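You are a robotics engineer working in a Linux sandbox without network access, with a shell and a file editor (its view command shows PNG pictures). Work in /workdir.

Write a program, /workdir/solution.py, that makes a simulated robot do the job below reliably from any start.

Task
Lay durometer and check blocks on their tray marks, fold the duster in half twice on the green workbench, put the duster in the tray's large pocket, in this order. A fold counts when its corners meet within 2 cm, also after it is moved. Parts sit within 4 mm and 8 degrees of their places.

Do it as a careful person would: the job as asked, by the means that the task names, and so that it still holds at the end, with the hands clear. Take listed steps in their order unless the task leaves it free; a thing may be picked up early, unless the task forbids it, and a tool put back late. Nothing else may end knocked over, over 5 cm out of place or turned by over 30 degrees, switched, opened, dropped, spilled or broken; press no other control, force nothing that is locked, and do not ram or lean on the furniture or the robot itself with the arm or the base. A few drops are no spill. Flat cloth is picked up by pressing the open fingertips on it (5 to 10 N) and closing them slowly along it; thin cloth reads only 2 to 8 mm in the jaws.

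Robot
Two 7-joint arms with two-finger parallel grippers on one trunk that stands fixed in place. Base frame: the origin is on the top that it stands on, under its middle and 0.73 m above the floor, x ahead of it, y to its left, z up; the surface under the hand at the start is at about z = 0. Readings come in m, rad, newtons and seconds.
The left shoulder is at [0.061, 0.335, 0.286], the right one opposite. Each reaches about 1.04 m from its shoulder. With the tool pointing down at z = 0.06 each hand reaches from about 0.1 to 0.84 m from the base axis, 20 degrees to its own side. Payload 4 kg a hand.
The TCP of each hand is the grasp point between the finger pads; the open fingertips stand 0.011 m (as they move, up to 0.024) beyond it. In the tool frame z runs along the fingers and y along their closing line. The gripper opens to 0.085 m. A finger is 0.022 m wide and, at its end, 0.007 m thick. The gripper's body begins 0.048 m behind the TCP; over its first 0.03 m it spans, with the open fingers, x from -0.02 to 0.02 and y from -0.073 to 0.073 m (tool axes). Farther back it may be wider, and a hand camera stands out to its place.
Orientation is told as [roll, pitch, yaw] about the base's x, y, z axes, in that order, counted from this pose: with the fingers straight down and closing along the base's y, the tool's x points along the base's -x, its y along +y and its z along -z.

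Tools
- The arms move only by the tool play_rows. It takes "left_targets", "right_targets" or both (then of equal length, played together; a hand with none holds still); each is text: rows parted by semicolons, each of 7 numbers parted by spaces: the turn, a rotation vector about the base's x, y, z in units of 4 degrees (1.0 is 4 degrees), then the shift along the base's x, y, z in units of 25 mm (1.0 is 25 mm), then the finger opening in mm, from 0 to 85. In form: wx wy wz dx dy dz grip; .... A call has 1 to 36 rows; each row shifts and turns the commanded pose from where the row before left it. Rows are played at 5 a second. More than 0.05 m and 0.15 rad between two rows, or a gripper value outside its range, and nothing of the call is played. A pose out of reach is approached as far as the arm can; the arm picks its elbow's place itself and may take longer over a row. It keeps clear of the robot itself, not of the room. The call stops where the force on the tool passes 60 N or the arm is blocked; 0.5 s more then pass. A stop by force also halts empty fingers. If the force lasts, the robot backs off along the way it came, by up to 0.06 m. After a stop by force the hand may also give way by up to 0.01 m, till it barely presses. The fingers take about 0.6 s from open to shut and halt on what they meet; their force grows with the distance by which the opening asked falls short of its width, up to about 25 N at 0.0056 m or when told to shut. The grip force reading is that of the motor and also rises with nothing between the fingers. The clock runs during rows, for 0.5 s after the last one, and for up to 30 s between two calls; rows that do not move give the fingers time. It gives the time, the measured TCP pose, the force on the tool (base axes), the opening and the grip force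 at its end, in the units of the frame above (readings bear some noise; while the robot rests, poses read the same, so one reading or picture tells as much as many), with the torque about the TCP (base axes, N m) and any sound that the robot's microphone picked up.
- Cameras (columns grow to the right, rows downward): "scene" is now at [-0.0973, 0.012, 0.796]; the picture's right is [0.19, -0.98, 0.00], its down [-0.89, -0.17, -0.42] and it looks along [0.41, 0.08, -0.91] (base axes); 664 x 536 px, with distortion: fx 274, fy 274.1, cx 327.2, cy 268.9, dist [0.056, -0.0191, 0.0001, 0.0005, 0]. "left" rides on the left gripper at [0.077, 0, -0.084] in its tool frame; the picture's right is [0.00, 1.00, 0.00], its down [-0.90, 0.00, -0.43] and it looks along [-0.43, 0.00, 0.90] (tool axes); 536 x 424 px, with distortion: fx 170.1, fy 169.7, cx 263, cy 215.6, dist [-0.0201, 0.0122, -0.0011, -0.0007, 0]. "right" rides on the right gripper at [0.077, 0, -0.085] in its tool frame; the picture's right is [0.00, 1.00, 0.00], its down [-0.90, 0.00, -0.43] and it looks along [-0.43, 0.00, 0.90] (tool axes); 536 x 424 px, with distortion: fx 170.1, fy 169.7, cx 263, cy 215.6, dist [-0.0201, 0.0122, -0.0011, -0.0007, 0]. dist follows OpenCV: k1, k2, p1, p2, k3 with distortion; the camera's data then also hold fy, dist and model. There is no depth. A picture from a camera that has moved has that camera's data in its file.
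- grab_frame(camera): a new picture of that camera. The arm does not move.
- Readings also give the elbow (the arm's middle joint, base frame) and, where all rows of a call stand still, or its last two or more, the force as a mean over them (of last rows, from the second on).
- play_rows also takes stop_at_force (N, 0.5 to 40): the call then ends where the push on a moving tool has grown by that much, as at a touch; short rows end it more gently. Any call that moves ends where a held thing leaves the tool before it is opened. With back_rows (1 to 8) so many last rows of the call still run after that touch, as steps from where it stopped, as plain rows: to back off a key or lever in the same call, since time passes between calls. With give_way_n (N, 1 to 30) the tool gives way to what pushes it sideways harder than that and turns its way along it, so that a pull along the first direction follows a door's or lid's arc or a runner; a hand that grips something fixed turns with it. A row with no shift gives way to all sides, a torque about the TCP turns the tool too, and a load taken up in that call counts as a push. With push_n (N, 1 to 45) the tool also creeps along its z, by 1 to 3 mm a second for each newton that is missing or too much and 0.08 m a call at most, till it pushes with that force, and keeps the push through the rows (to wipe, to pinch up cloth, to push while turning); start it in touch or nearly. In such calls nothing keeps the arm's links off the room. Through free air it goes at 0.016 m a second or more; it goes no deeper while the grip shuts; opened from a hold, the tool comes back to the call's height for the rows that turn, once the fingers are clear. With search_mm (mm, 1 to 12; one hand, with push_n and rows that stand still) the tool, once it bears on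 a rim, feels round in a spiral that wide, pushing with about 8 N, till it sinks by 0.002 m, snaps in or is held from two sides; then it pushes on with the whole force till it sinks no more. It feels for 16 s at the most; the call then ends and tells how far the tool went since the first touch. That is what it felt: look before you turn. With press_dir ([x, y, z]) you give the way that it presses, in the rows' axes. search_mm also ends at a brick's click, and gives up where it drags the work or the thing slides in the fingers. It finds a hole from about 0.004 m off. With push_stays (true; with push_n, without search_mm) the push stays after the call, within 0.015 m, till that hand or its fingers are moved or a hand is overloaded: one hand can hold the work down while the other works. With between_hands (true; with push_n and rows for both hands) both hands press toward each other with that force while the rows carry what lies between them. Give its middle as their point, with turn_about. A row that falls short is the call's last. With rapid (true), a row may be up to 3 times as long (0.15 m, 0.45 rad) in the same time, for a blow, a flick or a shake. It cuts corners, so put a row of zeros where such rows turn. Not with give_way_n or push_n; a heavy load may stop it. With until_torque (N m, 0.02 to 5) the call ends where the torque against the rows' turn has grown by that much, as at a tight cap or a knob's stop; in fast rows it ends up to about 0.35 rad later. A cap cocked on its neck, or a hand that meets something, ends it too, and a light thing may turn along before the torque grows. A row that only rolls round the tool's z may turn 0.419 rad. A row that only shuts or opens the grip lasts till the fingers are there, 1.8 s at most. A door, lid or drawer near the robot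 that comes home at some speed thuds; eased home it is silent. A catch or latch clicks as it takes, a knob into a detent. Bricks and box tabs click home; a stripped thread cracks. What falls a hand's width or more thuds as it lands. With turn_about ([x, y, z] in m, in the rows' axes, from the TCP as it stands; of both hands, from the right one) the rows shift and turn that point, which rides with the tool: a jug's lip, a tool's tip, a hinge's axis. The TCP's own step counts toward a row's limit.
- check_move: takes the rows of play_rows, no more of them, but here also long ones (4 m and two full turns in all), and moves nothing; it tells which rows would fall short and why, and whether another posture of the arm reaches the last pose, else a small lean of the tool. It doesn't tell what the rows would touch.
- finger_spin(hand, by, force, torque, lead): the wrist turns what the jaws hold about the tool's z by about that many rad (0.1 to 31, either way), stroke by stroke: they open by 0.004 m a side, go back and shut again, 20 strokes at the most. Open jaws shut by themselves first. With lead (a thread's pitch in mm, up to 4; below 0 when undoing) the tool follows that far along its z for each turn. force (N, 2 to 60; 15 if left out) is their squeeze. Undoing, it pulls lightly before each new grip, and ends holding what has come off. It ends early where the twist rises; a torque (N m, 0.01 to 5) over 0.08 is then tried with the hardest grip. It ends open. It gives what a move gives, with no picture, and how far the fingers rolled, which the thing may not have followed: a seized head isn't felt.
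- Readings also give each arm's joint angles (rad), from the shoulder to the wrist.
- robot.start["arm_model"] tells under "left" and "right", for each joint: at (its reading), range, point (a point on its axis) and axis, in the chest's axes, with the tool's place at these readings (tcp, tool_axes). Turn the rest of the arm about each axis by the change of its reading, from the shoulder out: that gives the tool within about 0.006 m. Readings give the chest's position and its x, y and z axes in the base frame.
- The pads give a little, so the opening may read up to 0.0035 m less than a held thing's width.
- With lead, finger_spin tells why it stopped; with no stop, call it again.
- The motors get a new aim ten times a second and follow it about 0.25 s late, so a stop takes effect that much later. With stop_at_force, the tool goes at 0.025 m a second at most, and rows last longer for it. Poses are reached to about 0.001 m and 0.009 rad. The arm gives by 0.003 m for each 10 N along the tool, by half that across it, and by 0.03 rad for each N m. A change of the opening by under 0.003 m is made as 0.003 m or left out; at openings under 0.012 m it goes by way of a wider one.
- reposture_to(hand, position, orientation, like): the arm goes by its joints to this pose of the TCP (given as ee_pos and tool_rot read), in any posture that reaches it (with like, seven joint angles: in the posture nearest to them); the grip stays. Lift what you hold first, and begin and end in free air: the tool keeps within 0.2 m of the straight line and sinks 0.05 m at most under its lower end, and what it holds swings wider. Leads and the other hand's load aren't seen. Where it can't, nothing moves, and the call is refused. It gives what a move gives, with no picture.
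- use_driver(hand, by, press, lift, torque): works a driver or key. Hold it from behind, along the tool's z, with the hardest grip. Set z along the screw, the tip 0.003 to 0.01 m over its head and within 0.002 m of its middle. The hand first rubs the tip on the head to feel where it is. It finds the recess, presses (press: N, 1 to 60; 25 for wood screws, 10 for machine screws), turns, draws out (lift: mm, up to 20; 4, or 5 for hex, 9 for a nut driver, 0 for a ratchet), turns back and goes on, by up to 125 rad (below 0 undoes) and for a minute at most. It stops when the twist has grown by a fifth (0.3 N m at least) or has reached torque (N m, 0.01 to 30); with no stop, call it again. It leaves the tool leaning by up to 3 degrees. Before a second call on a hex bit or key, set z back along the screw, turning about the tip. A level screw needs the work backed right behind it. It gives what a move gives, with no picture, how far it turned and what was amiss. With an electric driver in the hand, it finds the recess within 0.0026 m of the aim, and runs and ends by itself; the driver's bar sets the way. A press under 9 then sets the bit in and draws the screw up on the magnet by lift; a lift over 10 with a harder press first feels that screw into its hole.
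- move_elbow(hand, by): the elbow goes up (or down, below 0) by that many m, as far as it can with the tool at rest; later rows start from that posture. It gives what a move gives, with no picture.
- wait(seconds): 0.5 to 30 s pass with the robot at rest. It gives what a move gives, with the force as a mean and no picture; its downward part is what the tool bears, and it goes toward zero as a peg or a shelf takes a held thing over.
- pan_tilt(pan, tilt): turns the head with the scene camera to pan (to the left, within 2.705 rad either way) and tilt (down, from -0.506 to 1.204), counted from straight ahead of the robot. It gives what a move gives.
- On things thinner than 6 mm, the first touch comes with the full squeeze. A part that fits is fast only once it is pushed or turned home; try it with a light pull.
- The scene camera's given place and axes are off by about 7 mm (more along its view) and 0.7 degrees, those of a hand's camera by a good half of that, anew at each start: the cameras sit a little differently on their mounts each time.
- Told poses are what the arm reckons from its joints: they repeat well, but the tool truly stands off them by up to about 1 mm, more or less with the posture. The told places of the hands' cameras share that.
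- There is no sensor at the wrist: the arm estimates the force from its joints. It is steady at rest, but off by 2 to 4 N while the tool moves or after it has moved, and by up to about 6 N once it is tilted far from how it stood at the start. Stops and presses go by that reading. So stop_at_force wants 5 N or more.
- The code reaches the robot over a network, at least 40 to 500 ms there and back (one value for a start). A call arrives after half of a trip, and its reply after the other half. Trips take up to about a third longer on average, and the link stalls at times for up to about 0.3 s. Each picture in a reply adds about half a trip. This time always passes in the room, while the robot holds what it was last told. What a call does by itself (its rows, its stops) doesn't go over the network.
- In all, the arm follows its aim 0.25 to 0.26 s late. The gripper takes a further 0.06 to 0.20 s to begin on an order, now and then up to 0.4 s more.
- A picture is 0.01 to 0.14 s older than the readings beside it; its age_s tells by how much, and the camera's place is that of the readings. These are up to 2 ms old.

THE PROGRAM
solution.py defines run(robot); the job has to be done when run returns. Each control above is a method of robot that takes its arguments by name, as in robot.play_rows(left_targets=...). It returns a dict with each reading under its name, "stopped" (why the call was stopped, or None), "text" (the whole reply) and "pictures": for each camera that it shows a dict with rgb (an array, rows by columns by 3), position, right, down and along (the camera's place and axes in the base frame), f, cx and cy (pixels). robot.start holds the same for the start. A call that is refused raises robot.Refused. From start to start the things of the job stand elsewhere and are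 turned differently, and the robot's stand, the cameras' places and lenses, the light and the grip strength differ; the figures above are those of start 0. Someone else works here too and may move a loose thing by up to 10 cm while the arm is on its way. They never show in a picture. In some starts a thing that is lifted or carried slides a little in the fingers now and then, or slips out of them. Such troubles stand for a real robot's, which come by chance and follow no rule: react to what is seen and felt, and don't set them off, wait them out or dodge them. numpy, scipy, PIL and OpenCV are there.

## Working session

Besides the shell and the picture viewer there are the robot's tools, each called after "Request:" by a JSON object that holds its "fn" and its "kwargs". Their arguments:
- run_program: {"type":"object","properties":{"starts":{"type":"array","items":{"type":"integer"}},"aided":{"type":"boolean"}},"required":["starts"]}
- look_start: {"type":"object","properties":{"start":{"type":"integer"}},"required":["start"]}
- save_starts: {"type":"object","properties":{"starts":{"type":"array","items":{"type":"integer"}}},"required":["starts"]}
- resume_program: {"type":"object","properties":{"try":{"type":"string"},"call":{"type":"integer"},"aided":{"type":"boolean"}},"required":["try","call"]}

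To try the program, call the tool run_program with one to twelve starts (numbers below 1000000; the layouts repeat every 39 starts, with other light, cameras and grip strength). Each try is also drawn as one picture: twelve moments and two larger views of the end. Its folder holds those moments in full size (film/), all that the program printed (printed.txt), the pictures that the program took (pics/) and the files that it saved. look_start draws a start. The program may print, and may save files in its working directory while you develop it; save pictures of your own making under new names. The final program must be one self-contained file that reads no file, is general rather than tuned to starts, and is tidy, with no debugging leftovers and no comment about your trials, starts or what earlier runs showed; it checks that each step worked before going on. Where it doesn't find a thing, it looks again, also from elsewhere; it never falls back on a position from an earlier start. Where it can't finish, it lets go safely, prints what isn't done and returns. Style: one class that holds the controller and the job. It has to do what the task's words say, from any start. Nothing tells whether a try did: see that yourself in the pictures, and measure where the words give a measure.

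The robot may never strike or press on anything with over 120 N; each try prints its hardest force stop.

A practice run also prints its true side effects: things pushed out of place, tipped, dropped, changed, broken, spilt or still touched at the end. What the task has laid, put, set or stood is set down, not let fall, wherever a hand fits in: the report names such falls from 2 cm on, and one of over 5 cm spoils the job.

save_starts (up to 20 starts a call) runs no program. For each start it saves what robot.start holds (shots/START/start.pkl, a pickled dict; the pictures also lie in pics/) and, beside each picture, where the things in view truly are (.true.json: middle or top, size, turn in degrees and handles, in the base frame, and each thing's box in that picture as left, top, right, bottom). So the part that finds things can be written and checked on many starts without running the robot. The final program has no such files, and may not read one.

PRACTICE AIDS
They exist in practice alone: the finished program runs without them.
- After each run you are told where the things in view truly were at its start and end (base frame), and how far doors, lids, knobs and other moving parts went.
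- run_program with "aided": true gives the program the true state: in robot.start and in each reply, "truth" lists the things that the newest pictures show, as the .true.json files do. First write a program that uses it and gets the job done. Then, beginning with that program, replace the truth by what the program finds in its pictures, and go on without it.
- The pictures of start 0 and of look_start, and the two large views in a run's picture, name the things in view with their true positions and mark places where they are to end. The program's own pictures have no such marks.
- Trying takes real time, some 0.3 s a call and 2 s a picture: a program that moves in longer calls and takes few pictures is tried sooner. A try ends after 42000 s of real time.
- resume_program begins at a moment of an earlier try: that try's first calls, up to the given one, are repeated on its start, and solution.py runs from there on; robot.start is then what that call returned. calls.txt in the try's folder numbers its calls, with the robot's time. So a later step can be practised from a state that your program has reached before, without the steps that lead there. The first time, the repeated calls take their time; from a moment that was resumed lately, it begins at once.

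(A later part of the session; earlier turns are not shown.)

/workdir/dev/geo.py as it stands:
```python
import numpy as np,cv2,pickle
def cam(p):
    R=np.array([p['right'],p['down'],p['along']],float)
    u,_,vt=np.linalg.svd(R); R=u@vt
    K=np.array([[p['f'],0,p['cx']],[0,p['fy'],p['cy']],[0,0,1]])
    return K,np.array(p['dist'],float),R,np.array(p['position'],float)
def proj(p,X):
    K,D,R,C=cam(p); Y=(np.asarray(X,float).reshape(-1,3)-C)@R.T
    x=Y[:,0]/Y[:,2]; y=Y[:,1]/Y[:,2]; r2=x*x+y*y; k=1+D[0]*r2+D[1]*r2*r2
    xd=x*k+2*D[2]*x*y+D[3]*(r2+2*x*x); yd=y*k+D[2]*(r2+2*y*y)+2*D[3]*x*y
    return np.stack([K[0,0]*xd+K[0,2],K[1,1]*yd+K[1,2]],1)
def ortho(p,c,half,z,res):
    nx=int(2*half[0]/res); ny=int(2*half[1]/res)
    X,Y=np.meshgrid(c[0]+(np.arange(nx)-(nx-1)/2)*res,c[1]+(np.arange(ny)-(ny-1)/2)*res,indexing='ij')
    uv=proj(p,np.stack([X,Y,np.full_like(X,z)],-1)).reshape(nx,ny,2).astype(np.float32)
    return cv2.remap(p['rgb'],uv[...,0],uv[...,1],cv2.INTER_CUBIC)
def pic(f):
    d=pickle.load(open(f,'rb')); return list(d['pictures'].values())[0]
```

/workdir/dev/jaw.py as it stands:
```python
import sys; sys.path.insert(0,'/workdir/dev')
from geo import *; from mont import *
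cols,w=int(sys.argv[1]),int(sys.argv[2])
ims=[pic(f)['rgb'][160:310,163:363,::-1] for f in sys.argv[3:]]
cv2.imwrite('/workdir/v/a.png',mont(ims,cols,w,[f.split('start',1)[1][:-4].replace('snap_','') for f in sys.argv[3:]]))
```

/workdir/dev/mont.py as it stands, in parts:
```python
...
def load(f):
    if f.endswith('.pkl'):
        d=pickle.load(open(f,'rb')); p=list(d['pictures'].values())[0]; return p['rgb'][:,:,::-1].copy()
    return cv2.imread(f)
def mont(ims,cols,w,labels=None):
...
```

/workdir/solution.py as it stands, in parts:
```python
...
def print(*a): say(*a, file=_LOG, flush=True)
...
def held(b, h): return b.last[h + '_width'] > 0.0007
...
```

View /workdir/v/a.png

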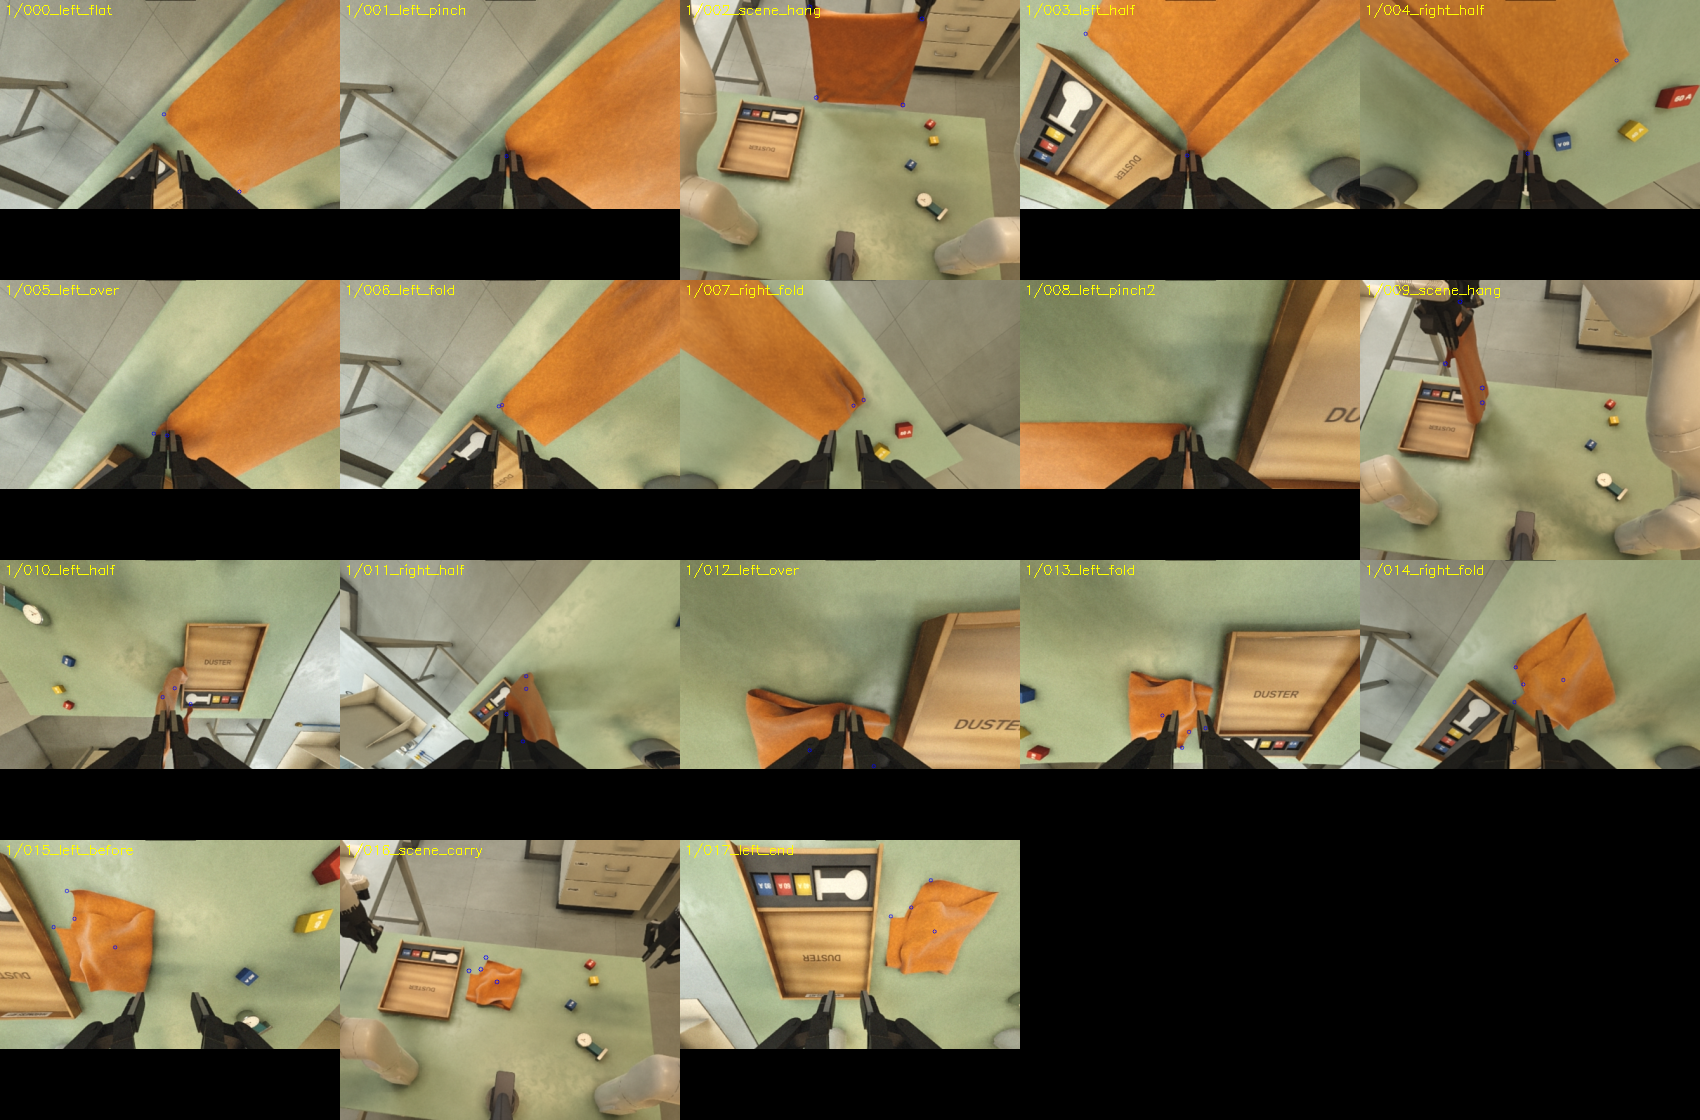

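```bash
cd /workdir; mkdir -p src; cat > src/a_head.py <<'E'
import math

import cv2
import numpy as np
from scipy.optimize import least_squares
from scipy.spatial.transform import Rotation

PI = math.pi
HANDS = ("left", "right")
DOWN = np.diag([-1.0, 1.0, -1.0])
UP = np.array([0.0, 0.0, 1.0])

# Robot
SHOULDER = {"left": np.array([0.061, 0.335, 0.286]), "right": np.array([0.061, -0.335, 0.286])}
UPPER_ARM, FOREARM, TOOL = 0.421, 0.314, 0.31
FINGER = 0.007


def wrap(angle, period=2 * PI):
    return (angle + period / 2) % period - period / 2


def unit(vector):
    vector = np.asarray(vector, float)
    return vector / max(np.linalg.norm(vector), 1e-9)


def heading(vector):
    return math.atan2(vector[1], vector[0])


def towards(angle):
    return np.array([math.cos(angle), math.sin(angle)])


def normal(vector):
    return np.array([-vector[1], vector[0]])


def at(point, z):
    return np.array([point[0], point[1], z])


def tip_depth(opening):
    """How far the fingertips stand beyond the TCP at this opening (mm)."""
    return 0.024 - 0.013 * (opening / 85.0) ** 2.3


def attitude(yaw, tilt):
    """Tool axes for a turn about the vertical followed by a lean (a level rotation vector)."""
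    return (Rotation.from_rotvec([tilt[0], tilt[1], 0]) * Rotation.from_rotvec([0, 0, yaw])).as_matrix() @ DOWN


def way(position=None, yaw=None, grip=None, tilt=None):
    """A waypoint. What is left out stays as it is; the lean is then the least that reaches."""
    return position, yaw, grip, tilt


E
cat > src/c_motion.py <<'E'
class Job:
    def __init__(self, robot):
        self.robot = robot
        self.state = dict(robot.start)
        self.grip = {hand: min(85.0, 1000 * robot.start[hand + "_width"]) for hand in HANDS}
        self.aim = {}
        self.setup()

    # ------------------------------------------------------------------ arms

    def position(self, hand):
        return np.array(self.state[hand + "_ee_pos"])

    def width(self, hand):
        return self.state[hand + "_width"]

    def azimuth(self, hand, point):
        return heading(np.asarray(point)[:2] - SHOULDER[hand][:2])

    def radius(self, hand, point):
        return np.linalg.norm(np.asarray(point)[:2] - SHOULDER[hand][:2])

    def pose(self, hand):
        """Position, yaw and lean. The yaw is unwrapped so that it follows the last joint."""
        turn = Rotation.from_euler("xyz", self.state[hand + "_tool_rot"]).as_matrix()
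        tilt = unit(np.cross(UP, turn[:, 2])) * math.acos(min(1.0, turn[2, 2]))
        yaw = heading((Rotation.from_rotvec(-tilt).as_matrix() @ turn)[:, 0])
        position = self.position(hand)
        azimuth = self.azimuth(hand, position)
        forearm = heading(position + TOOL * turn[:, 2] - self.state[hand + "_elbow"])
        roll = self.state[hand + "_joint angles"][6]
        guess = PI + azimuth + wrap(forearm - azimuth) + (-roll if hand == "left" else roll)
        return np.array([*position, guess + wrap(yaw - guess), tilt[0], tilt[1]])

    def easy_yaw(self, hand, point):
        """The yaw at which the last joint is in the middle of its range."""
        return self.azimuth(hand, point) + PI + (-0.35 if hand == "left" else 0.35)

    def yaw_for(self, hand, point, yaw, period=PI):
        """Of the equivalent yaws, one well within the wrist's range and near the present one."""
        easy, now = self.easy_yaw(hand, point), self.pose(hand)[3]
        choices = [yaw + k * period for k in range(-8, 9)]
        return min(choices, key=lambda y: abs(y - now) + 20 * max(0.0, abs(y - easy) - 2.15))

    def strain(self, hand, position, tilt):
        """How far the wrist is outside the range that the arm reaches with ease, 0 inside."""
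        along = attitude(0.0, tilt)[:, 2]
        wrist = np.asarray(position) - TOOL * along - SHOULDER[hand]
        level, span = math.hypot(wrist[0], wrist[1]), np.linalg.norm(wrist)
        bend = (span ** 2 + FOREARM ** 2 - UPPER_ARM ** 2) / (2 * span * FOREARM)
        slope = math.atan2(wrist[2], level) - math.acos(np.clip(bend, -1, 1))
        forearm = at(unit(wrist[:2]) * math.cos(slope), math.sin(slope))
        kink = math.acos(np.clip(forearm @ along, -1, 1))
        return max(0.0, 0.262 - span, span - 0.70, 0.2 * (kink - 1.85))

    def lean(self, hand, position, axis=None):
        """The least lean about the given level axis (else away from the shoulder) that reaches."""
        if axis is None:
            axis = -normal(towards(self.azimuth(hand, position)))
        tilts = [sign * angle * axis for angle in np.arange(0, 1.0, 0.02) for sign in (1, -1)]
        strains = []
        for tilt in tilts:
            strains.append(self.strain(hand, position[:3], tilt))
            if strains[-1] == 0:
                break
        return tilts[int(np.argmin(strains))]

    def move(self, paths, step=0.045, turn=0.135, hold=0, pressing=False, **options):
        """Takes the hands through their waypoints together. True if they came to the last ones.

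        A hand that presses on something lags its aim, so its rows count from that aim.
        """
        paths = {hand: path if isinstance(path, list) else [path] for hand, path in paths.items()}
        aim = {hand: self.aim[hand] if pressing else self.pose(hand) for hand in paths}
        rows = {hand: [] for hand in paths}
        for k in range(max(len(path) for path in paths.values())):
            goals, count = {}, 1
            for hand, path in paths.items():
                goal = aim[hand].copy()
                if k < len(path):
                    position, yaw, grip, tilt = path[k]
                    goal[:3] = goal[:3] if position is None else position
                    goal[3] = goal[3] if yaw is None else yaw
                    if tilt is not None or position is not None:
                        goal[4:] = self.lean(hand, goal) if tilt is None else tilt
                    self.grip[hand] = self.grip[hand] if grip is None else grip
                goals[hand], change = goal, goal - aim[hand]
                length = step[k] if isinstance(step, list) else step
                count = max(count, math.ceil(np.linalg.norm(change[:3]) / length),
                            math.ceil(np.linalg.norm(change[3:]) / turn))
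            for hand, goal in goals.items():
                poses = np.linspace(aim[hand], goal, count + 1)
                for a, b in zip(poses, poses[1:]):
                    spin = Rotation.from_matrix(attitude(b[3], b[4:]) @ attitude(a[3], a[4:]).T).as_rotvec()
                    rows[hand].append([*np.degrees(spin) / 4, *(b[:3] - a[:3]) / 0.025, self.grip[hand]])
                aim[hand] = goal
        for hand in rows:
            rows[hand] += [[0] * 6 + [self.grip[hand]]] * hold
        self.aim.update(aim)
        return self.play(rows, **options) and all(self.arrived(hand) for hand in paths)

    def play(self, rows, **options):
        for first in range(0, len(next(iter(rows.values()))), 36):
            targets = {hand + "_targets": ";".join(" ".join("%.4f" % v for v in row) for row in part[first:first + 36])
                       for hand, part in rows.items()}
            self.state.update(self.robot.play_rows(**targets, **options))
            if self.state["stopped"]:
                return False
        return True

    def arrived(self, hand):
        miss = self.pose(hand) - self.aim[hand]
        return np.linalg.norm(miss[:3]) < 0.008 and np.abs(miss[3:]).max() < 0.06

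E
cat > dev/hooks.py <<'E'


# ---- dev hooks
import pickle, time
_LOG = open('log.txt', 'w'); _T0 = time.time(); _N = [0]
def log(*a): print(*a, file=_LOG, flush=True)
def mm(a): return '(' + ' '.join('%d' % round(1000 * v) for v in a) + ')'
def truth(j, name): return [t for t in j.state.get('truth', []) if t['name'] == name]
def snap(j, cam, tag='', quiet=False):
    r = j.robot.grab_frame(camera=cam); j.state.update(r)
    pickle.dump(dict(j.state), open('snap_%03d_%s_%s.pkl' % (_N[0], cam, tag), 'wb')); _N[0] += 1
    d = truth(j, 'duster')
    if d:
        if not quiet: log('snap', _N[0] - 1, tag, ' '.join(mm(c) for c in d[0]['own_corners']), d[0]['lies_open'])
        return np.array(d[0]['own_corners'])
def show(j, tag, h): log(tag, 't', j.state['t'], h, mm(j.position(h)), 'F', j.state[h + '_contact_force'], 'w', j.width(h), j.state[h + '_grasp_force'])
_move = Job.move
def move(j, paths, **kw):
    ok = _move(j, paths, **kw)
    if not ok and 'stop_at_force' not in kw:
        log('  SHORT t', j.state['t'], j.state['stopped'], [l for l in j.state['text'].split('\n') if 'short' in l or 'reach' in l][:2])
        for h in paths: log('   ', h, 'miss', (j.pose(h) - j.aim[h]).round(3), 'aim', j.aim[h].round(3), j.state[h + '_joint angles'])
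    return ok
Job.move = move
E
cat > dev/x1.py <<'E'
Job.setup = lambda j: None
def pinch(j, spots, w, t0, t1, press, n=5):
    def P(h, ww, dz):
        p, u, y = spots[h]; th = math.radians(t1 + (t0 - t1) * ww / w); t = -normal(u) * th
        return way(at(p + u * w / 2000, (ww / 2000 + FINGER) * math.sin(th) + dz) - attitude(0, t)[:, 2] * tip_depth(ww), y, ww, t)
    j.move({h: [P(h, w, 0.04), P(h, w, 0.006), P(h, w, -0.002)] for h in spots}, step=[0.045, 0.03, 0.004], hold=1)
    dz = {h: j.position(h)[2] - P(h, w, 0)[0][2] for h in spots}
    for h in spots: show(j, 'down dz %.1f' % (dz[h] * 1000), h)
    j.move({h: [P(h, ww, dz[h] - press) for ww in np.linspace(w, 6, n + 1)[1:]] + [P(h, 0, dz[h] + 0.001)] for h in spots}, pressing=True, hold=1)
    for h in spots: show(j, 'shut', h)
def run(robot):
    j = Job(robot); j.grip = {h: 22 for h in HANDS}
    w, off, t0, t1, press = VAR
    C = snap(j, 'left', 'pre')
    idx = {'left': [1, 2], 'right': [0, 3]}; U = {'left': unit([-1, -1]), 'right': unit([-1, 1])}; spots = {}
    for h in HANDS:
        u = U[h]; c = C[idx[h], :2]; m = c.mean(0) if h == 'left' else c[1] + [-0.004, 0]; p = m + u * (((c - m) @ u).min() - off)
        spots[h] = (p, u, j.yaw_for(h, p, heading(u) - PI / 2))
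    pinch(j, spots, w, t0, t1, press)
    q = {h: j.position(h) for h in HANDS}
    j.move({h: way(q[h] + [-0.02, 0, 0.04]) for h in HANDS}); D = snap(j, 'left', 'up'); snap(j, 'right', 'up')
    wd = {h: j.width(h) for h in HANDS}; held = {h: [mm(c - j.position(h) + [0, 0, 0.025]) for c in D[idx[h]]] for h in HANDS}
    j.move({h: [way(q[h] + [0.01, 0, 0.012]), way(grip=22), way(q[h] + [0.01, 0, 0.015]), way(q[h] + [0.01, 0, 0.03]), way(q[h] + [0.01, 0, 0.08])] for h in HANDS}, step=0.03)
    E = snap(j, 'left', 'rel'); snap(j, 'right', 'rel')
    for h in HANDS: print(VAR, h, 'w', wd[h], 'held', *held[h], 'gap before', mm(C[idx[h][0]] - C[idx[h][1]]), 'after', mm(E[idx[h][0]] - E[idx[h][1]]), 'bottom at', mm(E[idx[h][1]] - q[h] - [0.01, 0, -q[h][2]]))
E
cat > dev/mk.sh <<'E'
#!/bin/bash
# mk.sh exp "extra line"
cd /workdir; (cat src/[a-y]_*.py dev/hooks.py dev/$1.py; echo "$2") > solution.py
E
chmod +x dev/mk.sh; dev/mk.sh x1 "VAR=(40,.004,4,10,.002)"; sed -n 19,40p runs/016_start1/calls.txt | tr '\n' ';'
```

```text
19 46.8 s play_rows;20 49.4 s play_rows;21 49.5 s grab_frame;22 50.7 s play_rows;23 52.3 s play_rows;24 58.9 s play_rows;25 59.0 s grab_frame;26 63.4 s play_rows;27 63.5 s grab_frame;28 66.5 s play_rows;29 66.6 s grab_frame;30 66.7 s grab_frame;31 69.3 s play_rows;32 69.4 s grab_frame;33 71.3 s play_rows;34 71.4 s grab_frame;35 71.5 s grab_frame;36 75.8 s play_rows;37 77.2 s play_rows;38 78.1 s play_rows;39 80.4 s play_rows;40 80.5 s grab_frame;
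```

Request:
{"fn": "resume_program", "kwargs": {"try": "016_start1", "call": 33, "aided": true}}

```text
start 1: the program ran to its end; ended at 79 s after 9 calls; force stops 0; side effects: none; picture: runs/017_start1/film.png
truly, at the start (base frame, m): dial durometer middle [0.224, -0.268, 0.012], turned -125.0 degrees; check block middle [0.483, -0.281, 0.01], turned 13.0 degrees; check block middle [0.556, -0.268, 0.01], turned -35.0 degrees; check block middle [0.372, -0.202, 0.01], turned 148.0 degrees; duster middle [0.405, -0.043, 0.018], its own corners [[0.502, -0.046, 0.021], [0.406, 0.041, 0.001], [0.3, 0.073, 0.001], [0.411, -0.181, 0.001]], 36% lying open; green workbench top [0.27, 0.083, 0.0], turned 90.0 degrees; tray's large pocket top [0.367, 0.345, 0.008], turned 90.0 degrees; wooden kit tray middle [0.41, 0.345, 0.015], turned 90.0 degrees
truly, at the end (base frame, m): dial durometer middle [0.224, -0.268, 0.012], turned -125.0 degrees; check block middle [0.483, -0.281, 0.01], turned 13.0 degrees; check block middle [0.556, -0.268, 0.01], turned -35.0 degrees; check block middle [0.372, -0.202, 0.01], turned 148.0 degrees; duster middle [0.493, 0.004, 0.002], its own corners [[0.544, -0.15, 0.007], [0.554, 0.171, 0.001], [0.56, 0.167, 0.001], [0.555, -0.139, 0.001]], 50% lying open; green workbench top [0.27, 0.083, 0.0], turned 90.0 degrees; tray's large pocket top [0.367, 0.345, 0.008], turned 90.0 degrees; wooden kit tray middle [0.41, 0.345, 0.015], turned 90.0 degrees
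(40, 0.004, 4, 10, 0.002) left w 0.0015 held (2 -2 2) (35 -1 -39) gap before (-3 -7 1) after (-6 4 0) bottom at (17 5 1)
(40, 0.004, 4, 10, 0.002) right w 0.0028 held (-9 -9 1) (12 11 -6) gap before (-23 5 2) after (-11 -11 6) bottom at (17 6 1)
```

```bash
cd /workdir; grep -v snap runs/017_start1/log.txt; dev/mk.sh x1 "VAR=(55,-.007,0,0,.0025)"
```

```text
down dz -0.1 t 73.4 left (532 161 23) F [-5.2, -0.5, 6.5] w 0.0409 0.9
down dz 0.1 t 73.4 right (526 -145 24) F [-1.7, -2.0, 5.9] w 0.0403 0.2
shut t 75.4 left (533 162 25) F [-1.9, -2.8, -0.1] w 0.0015 29.8
shut t 75.4 right (528 -145 26) F [0.5, 0.0, 0.9] w 0.0028 30.1
```

Request:
{"fn": "resume_program", "kwargs": {"try": "016_start1", "call": 33, "aided": true}}

```text
start 1: the program ran to its end; ended at 82 s after 9 calls; force stops 0; side effects: none; picture: runs/018_start1/film.png
truly, at the start (base frame, m): dial durometer middle [0.224, -0.268, 0.012], turned -125.0 degrees; check block middle [0.483, -0.281, 0.01], turned 13.0 degrees; check block middle [0.556, -0.268, 0.01], turned -35.0 degrees; check block middle [0.372, -0.202, 0.01], turned 148.0 degrees; duster middle [0.405, -0.043, 0.018], its own corners [[0.502, -0.046, 0.021], [0.406, 0.041, 0.001], [0.3, 0.073, 0.001], [0.411, -0.181, 0.001]], 36% lying open; green workbench top [0.27, 0.083, 0.0], turned 90.0 degrees; tray's large pocket top [0.367, 0.345, 0.008], turned 90.0 degrees; wooden kit tray middle [0.41, 0.345, 0.015], turned 90.0 degrees
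truly, at the end (base frame, m): dial durometer middle [0.224, -0.268, 0.012], turned -125.0 degrees; check block middle [0.483, -0.281, 0.01], turned 13.0 degrees; check block middle [0.556, -0.268, 0.01], turned -35.0 degrees; check block middle [0.372, -0.202, 0.01], turned 148.0 degrees; duster middle [0.492, 0.013, 0.002], its own corners [[0.539, -0.142, 0.002], [0.554, 0.162, 0.003], [0.553, 0.176, 0.001], [0.548, -0.127, 0.001]], 49% lying open; green workbench top [0.27, 0.083, 0.0], turned 90.0 degrees; tray's large pocket top [0.367, 0.345, 0.008], turned 90.0 degrees; wooden kit tray middle [0.41, 0.345, 0.015], turned 90.0 degrees
(55, -0.007, 0, 0, 0.0025) left w 0.0025 held (5 -4 1) (49 25 -40) gap before (-3 -7 1) after (1 -14 2) bottom at (26 32 1)
(55, -0.007, 0, 0, 0.0025) right w 0.0019 held (-2 -2 3) (42 3 -40) gap before (-23 5 2) after (-9 -15 1) bottom at (26 1 1)
```

```bash
cd /workdir; grep -v snap runs/018_start1/log.txt; dev/mk.sh x1 "VAR=(42,.004,0,0,.004)"
```

```text
down dz 1.7 t 74.0 left (519 146 21) F [-4.6, -0.7, 8.8] w 0.0549 1.7
down dz 1.9 t 74.0 right (513 -129 21) F [-2.3, -1.7, 10.0] w 0.0555 1.6
shut t 77.9 left (517 144 26) F [-2.0, -3.3, -1.0] w 0.0025 28.4
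shut t 77.9 right (512 -128 26) F [1.2, 3.1, -0.3] w 0.0059 3.8
```

Request:
{"fn": "resume_program", "kwargs": {"try": "016_start1", "call": 33, "aided": true}}

```text
start 1: the program ran to its end; ended at 80 s after 9 calls; force stops 0; side effects: none; picture: runs/019_start1/film.png
truly, at the start (base frame, m): dial durometer middle [0.224, -0.268, 0.012], turned -125.0 degrees; check block middle [0.483, -0.281, 0.01], turned 13.0 degrees; check block middle [0.556, -0.268, 0.01], turned -35.0 degrees; check block middle [0.372, -0.202, 0.01], turned 148.0 degrees; duster middle [0.405, -0.043, 0.018], its own corners [[0.502, -0.046, 0.021], [0.406, 0.041, 0.001], [0.3, 0.073, 0.001], [0.411, -0.181, 0.001]], 36% lying open; green workbench top [0.27, 0.083, 0.0], turned 90.0 degrees; tray's large pocket top [0.367, 0.345, 0.008], turned 90.0 degrees; wooden kit tray middle [0.41, 0.345, 0.015], turned 90.0 degrees
truly, at the end (base frame, m): dial durometer middle [0.224, -0.268, 0.012], turned -125.0 degrees; check block middle [0.483, -0.281, 0.01], turned 13.0 degrees; check block middle [0.556, -0.268, 0.01], turned -35.0 degrees; check block middle [0.372, -0.202, 0.01], turned 148.0 degrees; duster middle [0.496, 0.004, 0.002], its own corners [[0.545, -0.15, 0.008], [0.556, 0.167, 0.002], [0.565, 0.17, 0.001], [0.554, -0.135, 0.001]], 49% lying open; green workbench top [0.27, 0.083, 0.0], turned 90.0 degrees; tray's large pocket top [0.367, 0.345, 0.008], turned 90.0 degrees; wooden kit tray middle [0.41, 0.345, 0.015], turned 90.0 degrees
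(42, 0.004, 0, 0, 0.004) left w 0.0019 held (4 -3 2) (40 13 -40) gap before (-3 -7 1) after (-9 -3 1) bottom at (25 14 1)
(42, 0.004, 0, 0, 0.004) right w 0.0019 held (-2 -2 -1) (44 -4 -40) gap before (-23 5 2) after (-9 -15 7) bottom at (20 4 1)
```

```bash
cd /workdir; grep -v snap runs/019_start1/log.txt; cd runs;  python3 ../dev/jaw.py 4 360 01[789]_start1/snap*_{up,rel}.pkl
```

```text
down dz 1.8 t 73.4 left (531 159 23) F [-5.1, -1.0, 7.9] w 0.0418 1.5
down dz 1.9 t 73.4 right (525 -142 23) F [-0.8, -1.9, 9.4] w 0.0428 1.4
shut t 76.3 left (530 156 27) F [-3.1, -5.4, 0.1] w 0.0019 29.8
shut t 76.3 right (524 -139 26) F [0.2, 4.7, 0.1] w 0.0019 30.1
```

```bash
cd /workdir; cat > dev/x2.py <<'E'
Job.setup = lambda j: None
def run(robot):
    j = Job(robot); j.grip = {h: 22 for h in HANDS}
    w = 42; C = snap(j, 'left', 'pre')
    idx = {'left': [1, 2], 'right': [0, 3]}; U = {'left': unit([-1, -1]), 'right': unit([-1, 1])}; spots = {}
    for h in HANDS:
        u = U[h]; p = C[idx[h][1], :2] - u * 0.004
        spots[h] = (p, u, j.yaw_for(h, p, heading(u) - PI / 2))
    def P(h, ww, dz):
        p, u, y = spots[h]; th = math.radians(TH[h]); t = -normal(u) * th
        return way(at(p + u * w / 2000, (ww / 2000 + FINGER) * math.sin(th) + dz) - attitude(0, t)[:, 2] * tip_depth(ww), y, ww, t)
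    j.move({h: [P(h, w, 0.04), P(h, w, 0.006), P(h, w, -0.003)] for h in spots}, step=[0.045, 0.03, 0.004], hold=1)
    for ww in (42, 35, 28, 21, 13, 0):
        j.move({h: P(h, ww, -0.003 if ww else 0) for h in spots}, pressing=True, hold=1)
        D = snap(j, 'left', 'w%d' % ww); snap(j, 'right', 'w%d' % ww)
        for h in HANDS:
            u = U[h]; m = spots[h][0] + u * w / 2000
            log(ww, h, 'w', j.width(h), 'dz %.1f' % (1000 * (j.position(h)[2] - P(h, j.width(h) * 1000, 0)[0][2])), 'F', j.state[h + '_contact_force'][2], 'T %.2f' % (np.array(j.state[h + '_wrist_torque'][:2]) @ normal(u)), [mm([(c[:2] - m) @ u, (c[:2] - m) @ normal(u), c[2]]) for c in D[idx[h]]])
    q = {h: j.position(h) for h in HANDS}
    j.move({h: way(q[h] + [-0.02, 0, 0.04]) for h in HANDS}); D = snap(j, 'left', 'up'); snap(j, 'right', 'up')
    print({h: [mm(c - j.position(h) + [0, 0, 0.025]) for c in D[idx[h]]] for h in HANDS})
E
dev/mk.sh x2 "TH={'left':2.5,'right':4}"
```

```text
(no output)
```

Request:
{"fn": "resume_program", "kwargs": {"try": "016_start1", "call": 33, "aided": true}}

```text
start 1: the program ran to its end; ended at 88 s after 23 calls; force stops 0; side effects: hk cloth is still touched; picture: runs/020_start1/film.png
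truly, at the start (base frame, m): dial durometer middle [0.224, -0.268, 0.012], turned -125.0 degrees; check block middle [0.483, -0.281, 0.01], turned 13.0 degrees; check block middle [0.556, -0.268, 0.01], turned -35.0 degrees; check block middle [0.372, -0.202, 0.01], turned 148.0 degrees; duster middle [0.405, -0.043, 0.018], its own corners [[0.502, -0.046, 0.021], [0.406, 0.041, 0.001], [0.3, 0.073, 0.001], [0.411, -0.181, 0.001]], 36% lying open; green workbench top [0.27, 0.083, 0.0], turned 90.0 degrees; tray's large pocket top [0.367, 0.345, 0.008], turned 90.0 degrees; wooden kit tray middle [0.41, 0.345, 0.015], turned 90.0 degrees
truly, at the end (base frame, m): dial durometer middle [0.224, -0.268, 0.012], turned -125.0 degrees; check block middle [0.483, -0.281, 0.01], turned 13.0 degrees; check block middle [0.556, -0.268, 0.01], turned -35.0 degrees; check block middle [0.372, -0.202, 0.01], turned 148.0 degrees; duster middle [0.477, 0.007, 0.011], its own corners [[0.499, -0.148, 0.039], [0.513, 0.156, 0.041], [0.548, 0.172, 0.001], [0.543, -0.136, 0.001]], 50% lying open; green workbench top [0.27, 0.083, 0.0], turned 90.0 degrees; tray's large pocket top [0.367, 0.345, 0.008], turned 90.0 degrees; wooden kit tray middle [0.41, 0.345, 0.015], turned 90.0 degrees
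{'left': ['(3 -3 2)', '(38 13 -38)'], 'right': ['(-8 -9 1)', '(36 3 -37)']}
```

```bash
cd /workdir; grep -v snap runs/020_start1/log.txt | sort -k2,2 -s; cd runs; sed -i 's/\[160:310,163:363/[190:290,203:323/' ../dev/jaw.py; python3 ../dev/jaw.py 7 260 020_start1/snap*left_{w*,up}.pkl 020_start1/snap*right_{w*,up}.pkl
```

```text
42 left w 0.0425 dz 0.0 F 7.7 T 0.64 ['(-11 4 2)', '(-18 1 1)']
35 left w 0.0357 dz 0.4 F 7.7 T 0.47 ['(-16 5 1)', '(-16 2 1)']
28 left w 0.0276 dz 0.6 F 7.5 T 0.19 ['(-13 6 1)', '(-13 3 1)']
21 left w 0.0205 dz 0.8 F 6.0 T 0.21 ['(-10 6 1)', '(-10 3 1)']
13 left w 0.0112 dz 1.1 F 6.1 T 0.24 ['(-4 7 1)', '(-4 5 0)']
0 left w 0.0025 dz 1.5 F 1.2 T 0.39 ['(1 6 2)', '(-1 6 0)']
42 right w 0.0428 dz 0.6 F 7.1 T 0.11 ['(1 13 2)', '(-11 -10 0)']
35 right w 0.0325 dz 0.8 F 7.3 T -0.01 ['(-4 12 2)', '(-6 -11 0)']
28 right w 0.0267 dz 0.9 F 7.8 T -0.03 ['(-6 12 2)', '(-5 -11 0)']
21 right w 0.0189 dz 1.0 F 7.9 T -0.11 ['(-9 11 1)', '(-3 -11 0)']
13 right w 0.0127 dz 1.0 F 7.6 T -0.08 ['(-7 10 1)', '(-1 -12 0)']
0 right w 0.0025 dz 1.2 F 1.0 T -0.33 ['(1 11 1)', '(0 -14 0)']
```

View /workdir/v/a.png

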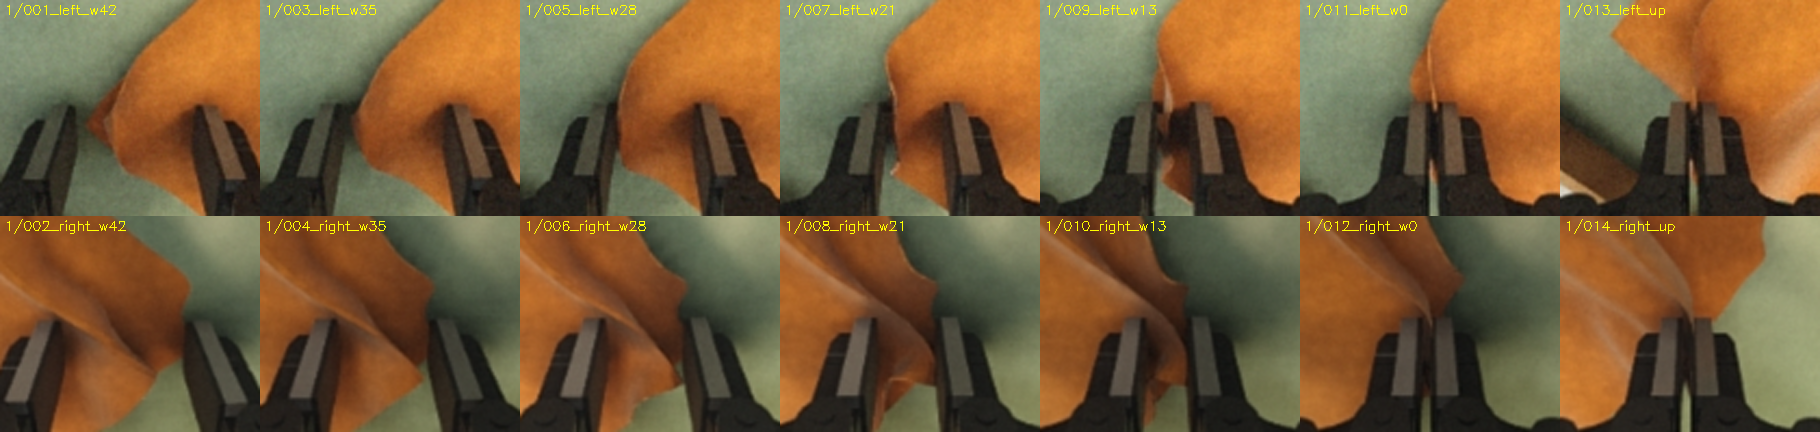

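```bash
cd /workdir; dev/mk.sh x1 "VAR=(65,.004,1.5,5,.0025)"
```

```text
(no output)
```

Request:
{"fn": "resume_program", "kwargs": {"try": "016_start1", "call": 33, "aided": true}}

```text
start 1: the program ran to its end; ended at 80 s after 9 calls; force stops 0; side effects: none; picture: runs/021_start1/film.png
truly, at the start (base frame, m): dial durometer middle [0.224, -0.268, 0.012], turned -125.0 degrees; check block middle [0.483, -0.281, 0.01], turned 13.0 degrees; check block middle [0.556, -0.268, 0.01], turned -35.0 degrees; check block middle [0.372, -0.202, 0.01], turned 148.0 degrees; duster middle [0.405, -0.043, 0.018], its own corners [[0.502, -0.046, 0.021], [0.406, 0.041, 0.001], [0.3, 0.073, 0.001], [0.411, -0.181, 0.001]], 36% lying open; green workbench top [0.27, 0.083, 0.0], turned 90.0 degrees; tray's large pocket top [0.367, 0.345, 0.008], turned 90.0 degrees; wooden kit tray middle [0.41, 0.345, 0.015], turned 90.0 degrees
truly, at the end (base frame, m): dial durometer middle [0.224, -0.268, 0.012], turned -125.0 degrees; check block middle [0.483, -0.281, 0.01], turned 13.0 degrees; check block middle [0.556, -0.268, 0.01], turned -35.0 degrees; check block middle [0.372, -0.202, 0.01], turned 148.0 degrees; duster middle [0.497, 0.019, 0.002], its own corners [[0.539, -0.14, 0.002], [0.571, 0.168, 0.001], [0.568, 0.179, 0.001], [0.553, -0.126, 0.001]], 50% lying open; green workbench top [0.27, 0.083, 0.0], turned 90.0 degrees; tray's large pocket top [0.367, 0.345, 0.008], turned 90.0 degrees; wooden kit tray middle [0.41, 0.345, 0.015], turned 90.0 degrees
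(65, 0.004, 1.5, 5, 0.0025) left w 0.0031 held (5 -4 7) (1 -1 6) gap before (-3 -7 1) after (3 -11 0) bottom at (35 29 1)
(65, 0.004, 1.5, 5, 0.0025) right w 0.0019 held (-1 -2 1) (50 11 -40) gap before (-23 5 2) after (-14 -14 1) bottom at (26 8 1)
```

```bash
cd /workdir; grep -v snap runs/021_start1/log.txt; dev/mk.sh x1 "VAR=(80,.004,1.2,4,.0025)"
```

```text
down dz -0.0 t 73.9 left (522 151 18) F [-4.3, -1.7, 5.0] w 0.0651 1.1
down dz 0.6 t 73.9 right (518 -134 19) F [0.8, -1.2, 4.9] w 0.0651 1.6
shut t 75.9 left (523 150 25) F [-3.0, -4.1, -0.6] w 0.0031 5.6
shut t 75.9 right (517 -134 26) F [1.5, 3.9, 1.8] w 0.0019 28.4
```

Request:
{"fn": "resume_program", "kwargs": {"try": "016_start1", "call": 33, "aided": true}}

```text
start 1: the program ran to its end; ended at 81 s after 9 calls; force stops 0; side effects: none; picture: runs/022_start1/film.png
truly, at the start (base frame, m): dial durometer middle [0.224, -0.268, 0.012], turned -125.0 degrees; check block middle [0.483, -0.281, 0.01], turned 13.0 degrees; check block middle [0.556, -0.268, 0.01], turned -35.0 degrees; check block middle [0.372, -0.202, 0.01], turned 148.0 degrees; duster middle [0.405, -0.043, 0.018], its own corners [[0.502, -0.046, 0.021], [0.406, 0.041, 0.001], [0.3, 0.073, 0.001], [0.411, -0.181, 0.001]], 36% lying open; green workbench top [0.27, 0.083, 0.0], turned 90.0 degrees; tray's large pocket top [0.367, 0.345, 0.008], turned 90.0 degrees; wooden kit tray middle [0.41, 0.345, 0.015], turned 90.0 degrees
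truly, at the end (base frame, m): dial durometer middle [0.224, -0.268, 0.012], turned -125.0 degrees; check block middle [0.483, -0.281, 0.01], turned 13.0 degrees; check block middle [0.556, -0.268, 0.01], turned -35.0 degrees; check block middle [0.372, -0.202, 0.01], turned 148.0 degrees; duster middle [0.502, 0.004, 0.003], its own corners [[0.544, -0.153, 0.004], [0.561, 0.156, 0.015], [0.566, 0.165, 0.001], [0.56, -0.139, 0.001]], 49% lying open; green workbench top [0.27, 0.083, 0.0], turned 90.0 degrees; tray's large pocket top [0.367, 0.345, 0.008], turned 90.0 degrees; wooden kit tray middle [0.41, 0.345, 0.015], turned 90.0 degrees
(80, 0.004, 1.2, 4, 0.0025) left w 0.0028 held (3 -3 5) (-3 3 0) gap before (-3 -7 1) after (-5 -9 14) bottom at (38 21 1)
(80, 0.004, 1.2, 4, 0.0025) right w 0.004 held (-7 -9 22) (13 16 -6) gap before (-23 5 2) after (-16 -14 3) bottom at (38 -12 1)
```

```bash
cd /workdir; grep -v snap runs/022_start1/log.txt; cd runs; sed -i 's/\[190:290,203:323/[160:310,163:363/' ../dev/jaw.py; python3 ../dev/jaw.py 4 360 02[12]_start1/snap*_{up,rel}.pkl
```

```text
down dz -0.6 t 73.9 left (517 146 13) F [-5.1, -0.7, 5.4] w 0.0803 1.5
down dz 0.2 t 73.9 right (512 -129 14) F [0.9, -1.8, 5.1] w 0.0803 2.2
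shut t 76.4 left (518 144 26) F [-3.2, -4.6, 1.5] w 0.0056 5.5
shut t 76.4 right (512 -128 26) F [-0.2, 3.1, 0.4] w 0.004 5.0
```

View /workdir/v/a.png

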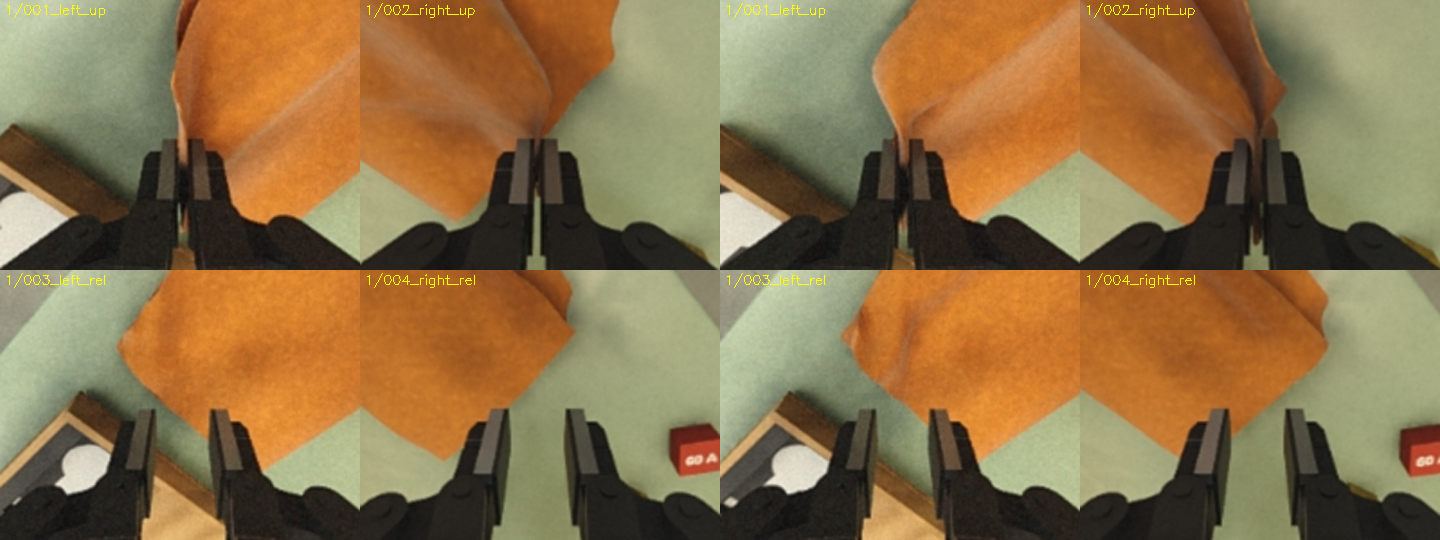

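```bash
cd /workdir
cat > dev/enh.py <<'E'
import sys; sys.path.insert(0,'/workdir/dev')
from geo import *; from mont import *
cols,w=int(sys.argv[1]),int(sys.argv[2]); ims=[];lab=[]
for a in sys.argv[3:]:
    f,k=a.split(':'); d=pickle.load(open(f,'rb')); p=pic(f)
    C=np.array([t for t in d['truth'] if t['name']=='duster'][0]['own_corners']); c=C[int(k)]; m=C.mean(0)
    c0=c[:2]+0.02*np.sign(np.array([t for t in d['truth'] if t['name']=='duster'][0]['centre'][:2])-c[:2]); res=0.12/w
    o=ortho(p,c0,(0.06,0.06),0.002,res)
    g=np.log(o.astype(np.float32)[...,0]*0.6+o[...,1]*0.4+5); g=cv2.GaussianBlur(g,(0,0),1.5)
    e=np.clip(128+1500*(g-cv2.GaussianBlur(g,(0,0),12)),0,255).astype(np.uint8); e=cv2.cvtColor(e,cv2.COLOR_GRAY2BGR)
    for q in C:
        t=(q[:2]-c0)/res+w/2
        if np.abs(t).max()<2000: cv2.circle(e,(int(t[1]),int(t[0])),3,(0,0,255),-1)
    ims+= [o[:,:,::-1].copy(),e]; lab+=[f[:3]+f.split('snap_')[1][:-4],'']
cv2.imwrite('/workdir/v/a.png',mont(ims,cols,w,lab))
E
cd runs; python3 ../dev/enh.py 6 280 $(ls 009_start1/snap_003*):1 $(ls 009_start1/snap_004*):0 $(ls 016_start1/snap_006*):1 $(ls 016_start1/snap_007*):0 $(ls 018_start1/snap_003*):1 $(ls 018_start1/snap_004*):0 $(ls 019_start1/snap_003*):1 $(ls 017_start1/snap_003*):1 $(ls 021_start1/snap_003*):1
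```

```text
(no output)
```

View /workdir/v/a.png

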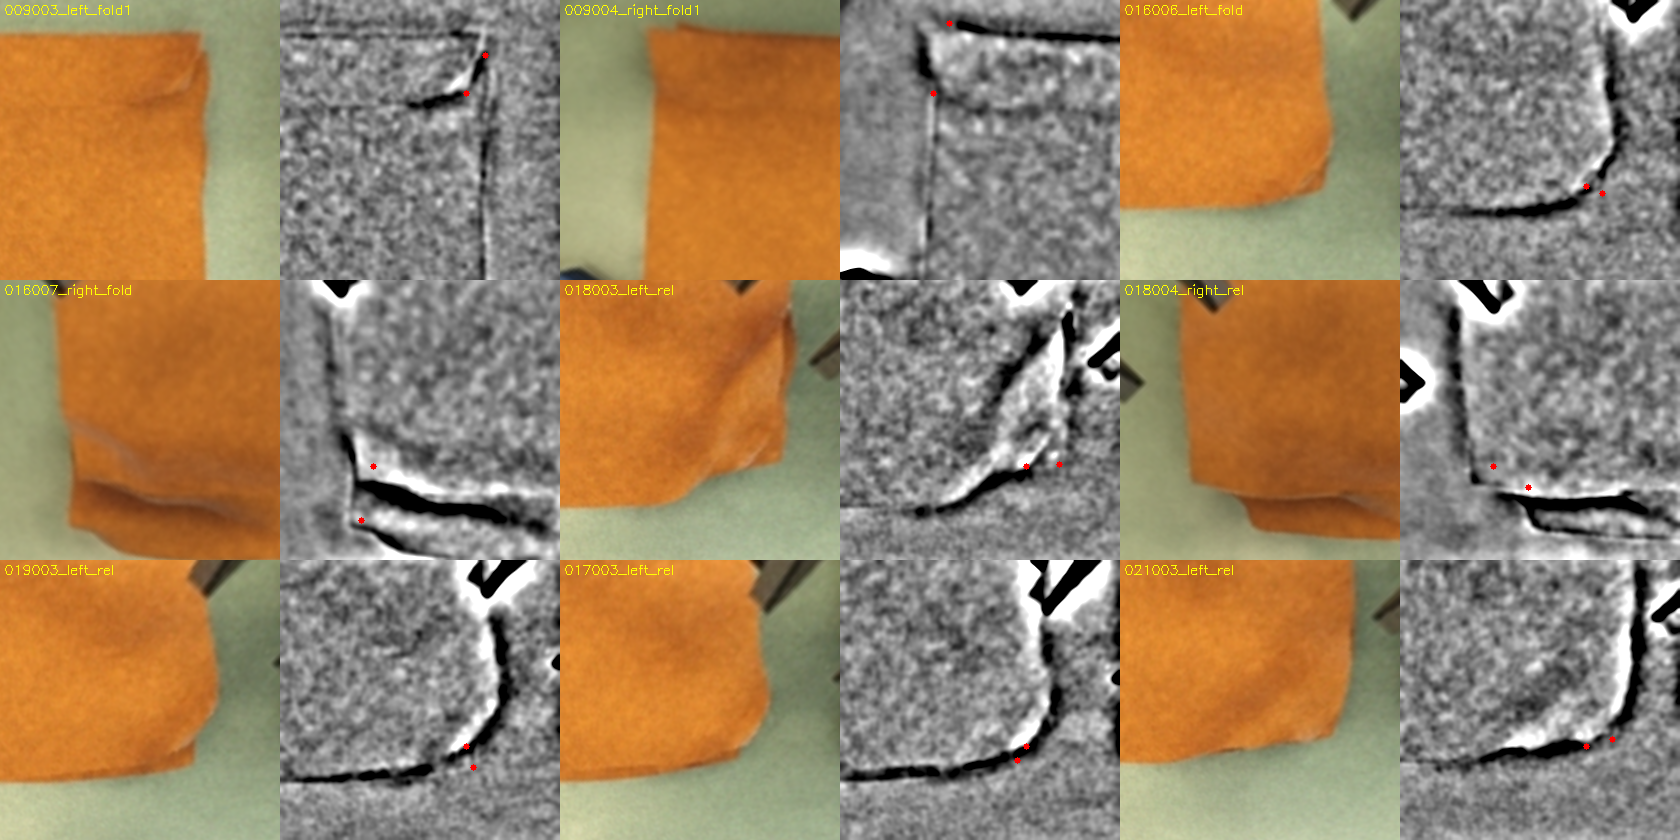

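```bash
cd /workdir; cat > /tmp/f.py <<'E'
import sys; sys.path.insert(0,'/workdir/dev')
from geo import *; from mont import *
from scipy.spatial.transform import Rotation as R
ims=[];lab=[]
for s,h in [(0,'left'),(1,'right'),(2,'left'),(3,'right'),(7,'left'),(12,'right')]:
    d=pickle.load(open(f'shots/{s}/start.pkl','rb')); p=d['pictures'][h]
    T=R.from_euler('xyz',d[h+'_tool_rot']).as_matrix()@np.diag([-1.,1,-1]); o=np.array(d[h+'_ee_pos'])
    print(s,h,(T.T@(p['position']-o)).round(4),(T.T@p['along']).round(4),p['f'],p['rgb'].shape,d[h+'_width'])
    S=4; im=cv2.resize(p['rgb'][195:315,150:380,::-1],None,fx=S,fy=S,interpolation=cv2.INTER_CUBIC); im=(255*(im/255.)**0.6).astype(np.uint8)
    for y in(-.0425,.0425,-.0495,.0495):
        for x,z in((.011,.011),(-.011,.011),(.011,-.0265)):
            q=(proj(p,o+T@[x,y,z])[0]-[150,195]+.5)*S-.5; cv2.circle(im,(int(round(q[0])),int(round(q[1]))),2,(0,0,255),-1)
    ims.append(im);lab.append(f'{s}{h}')
cv2.imwrite('v/a.png',mont(ims,2,760,lab))
E
python3 /tmp/f.py
```

```text
0 left [ 0.0764 -0.     -0.085 ] [-4.308e-01 -2.000e-04  9.024e-01] 170.1 (424, 536, 3) 0.0851
1 right [ 0.078   0.0002 -0.0841] [-0.4316  0.      0.9021] 170.1 (424, 536, 3) 0.0853
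2 left [ 0.0767  0.     -0.0852] [-4.306e-01  2.000e-04  9.026e-01] 170.1 (424, 536, 3) 0.0851
3 right [ 0.0762  0.0004 -0.0838] [-4.307e-01 -6.000e-04  9.026e-01] 170.1 (424, 536, 3) 0.0853
7 left [ 0.0768  0.0005 -0.0853] [-4.292e-01  8.000e-04  9.032e-01] 170.1 (424, 536, 3) 0.0853
12 right [ 0.0777  0.0005 -0.0842] [-0.4306 -0.0011  0.9026] 170.1 (424, 536, 3) 0.0853
```

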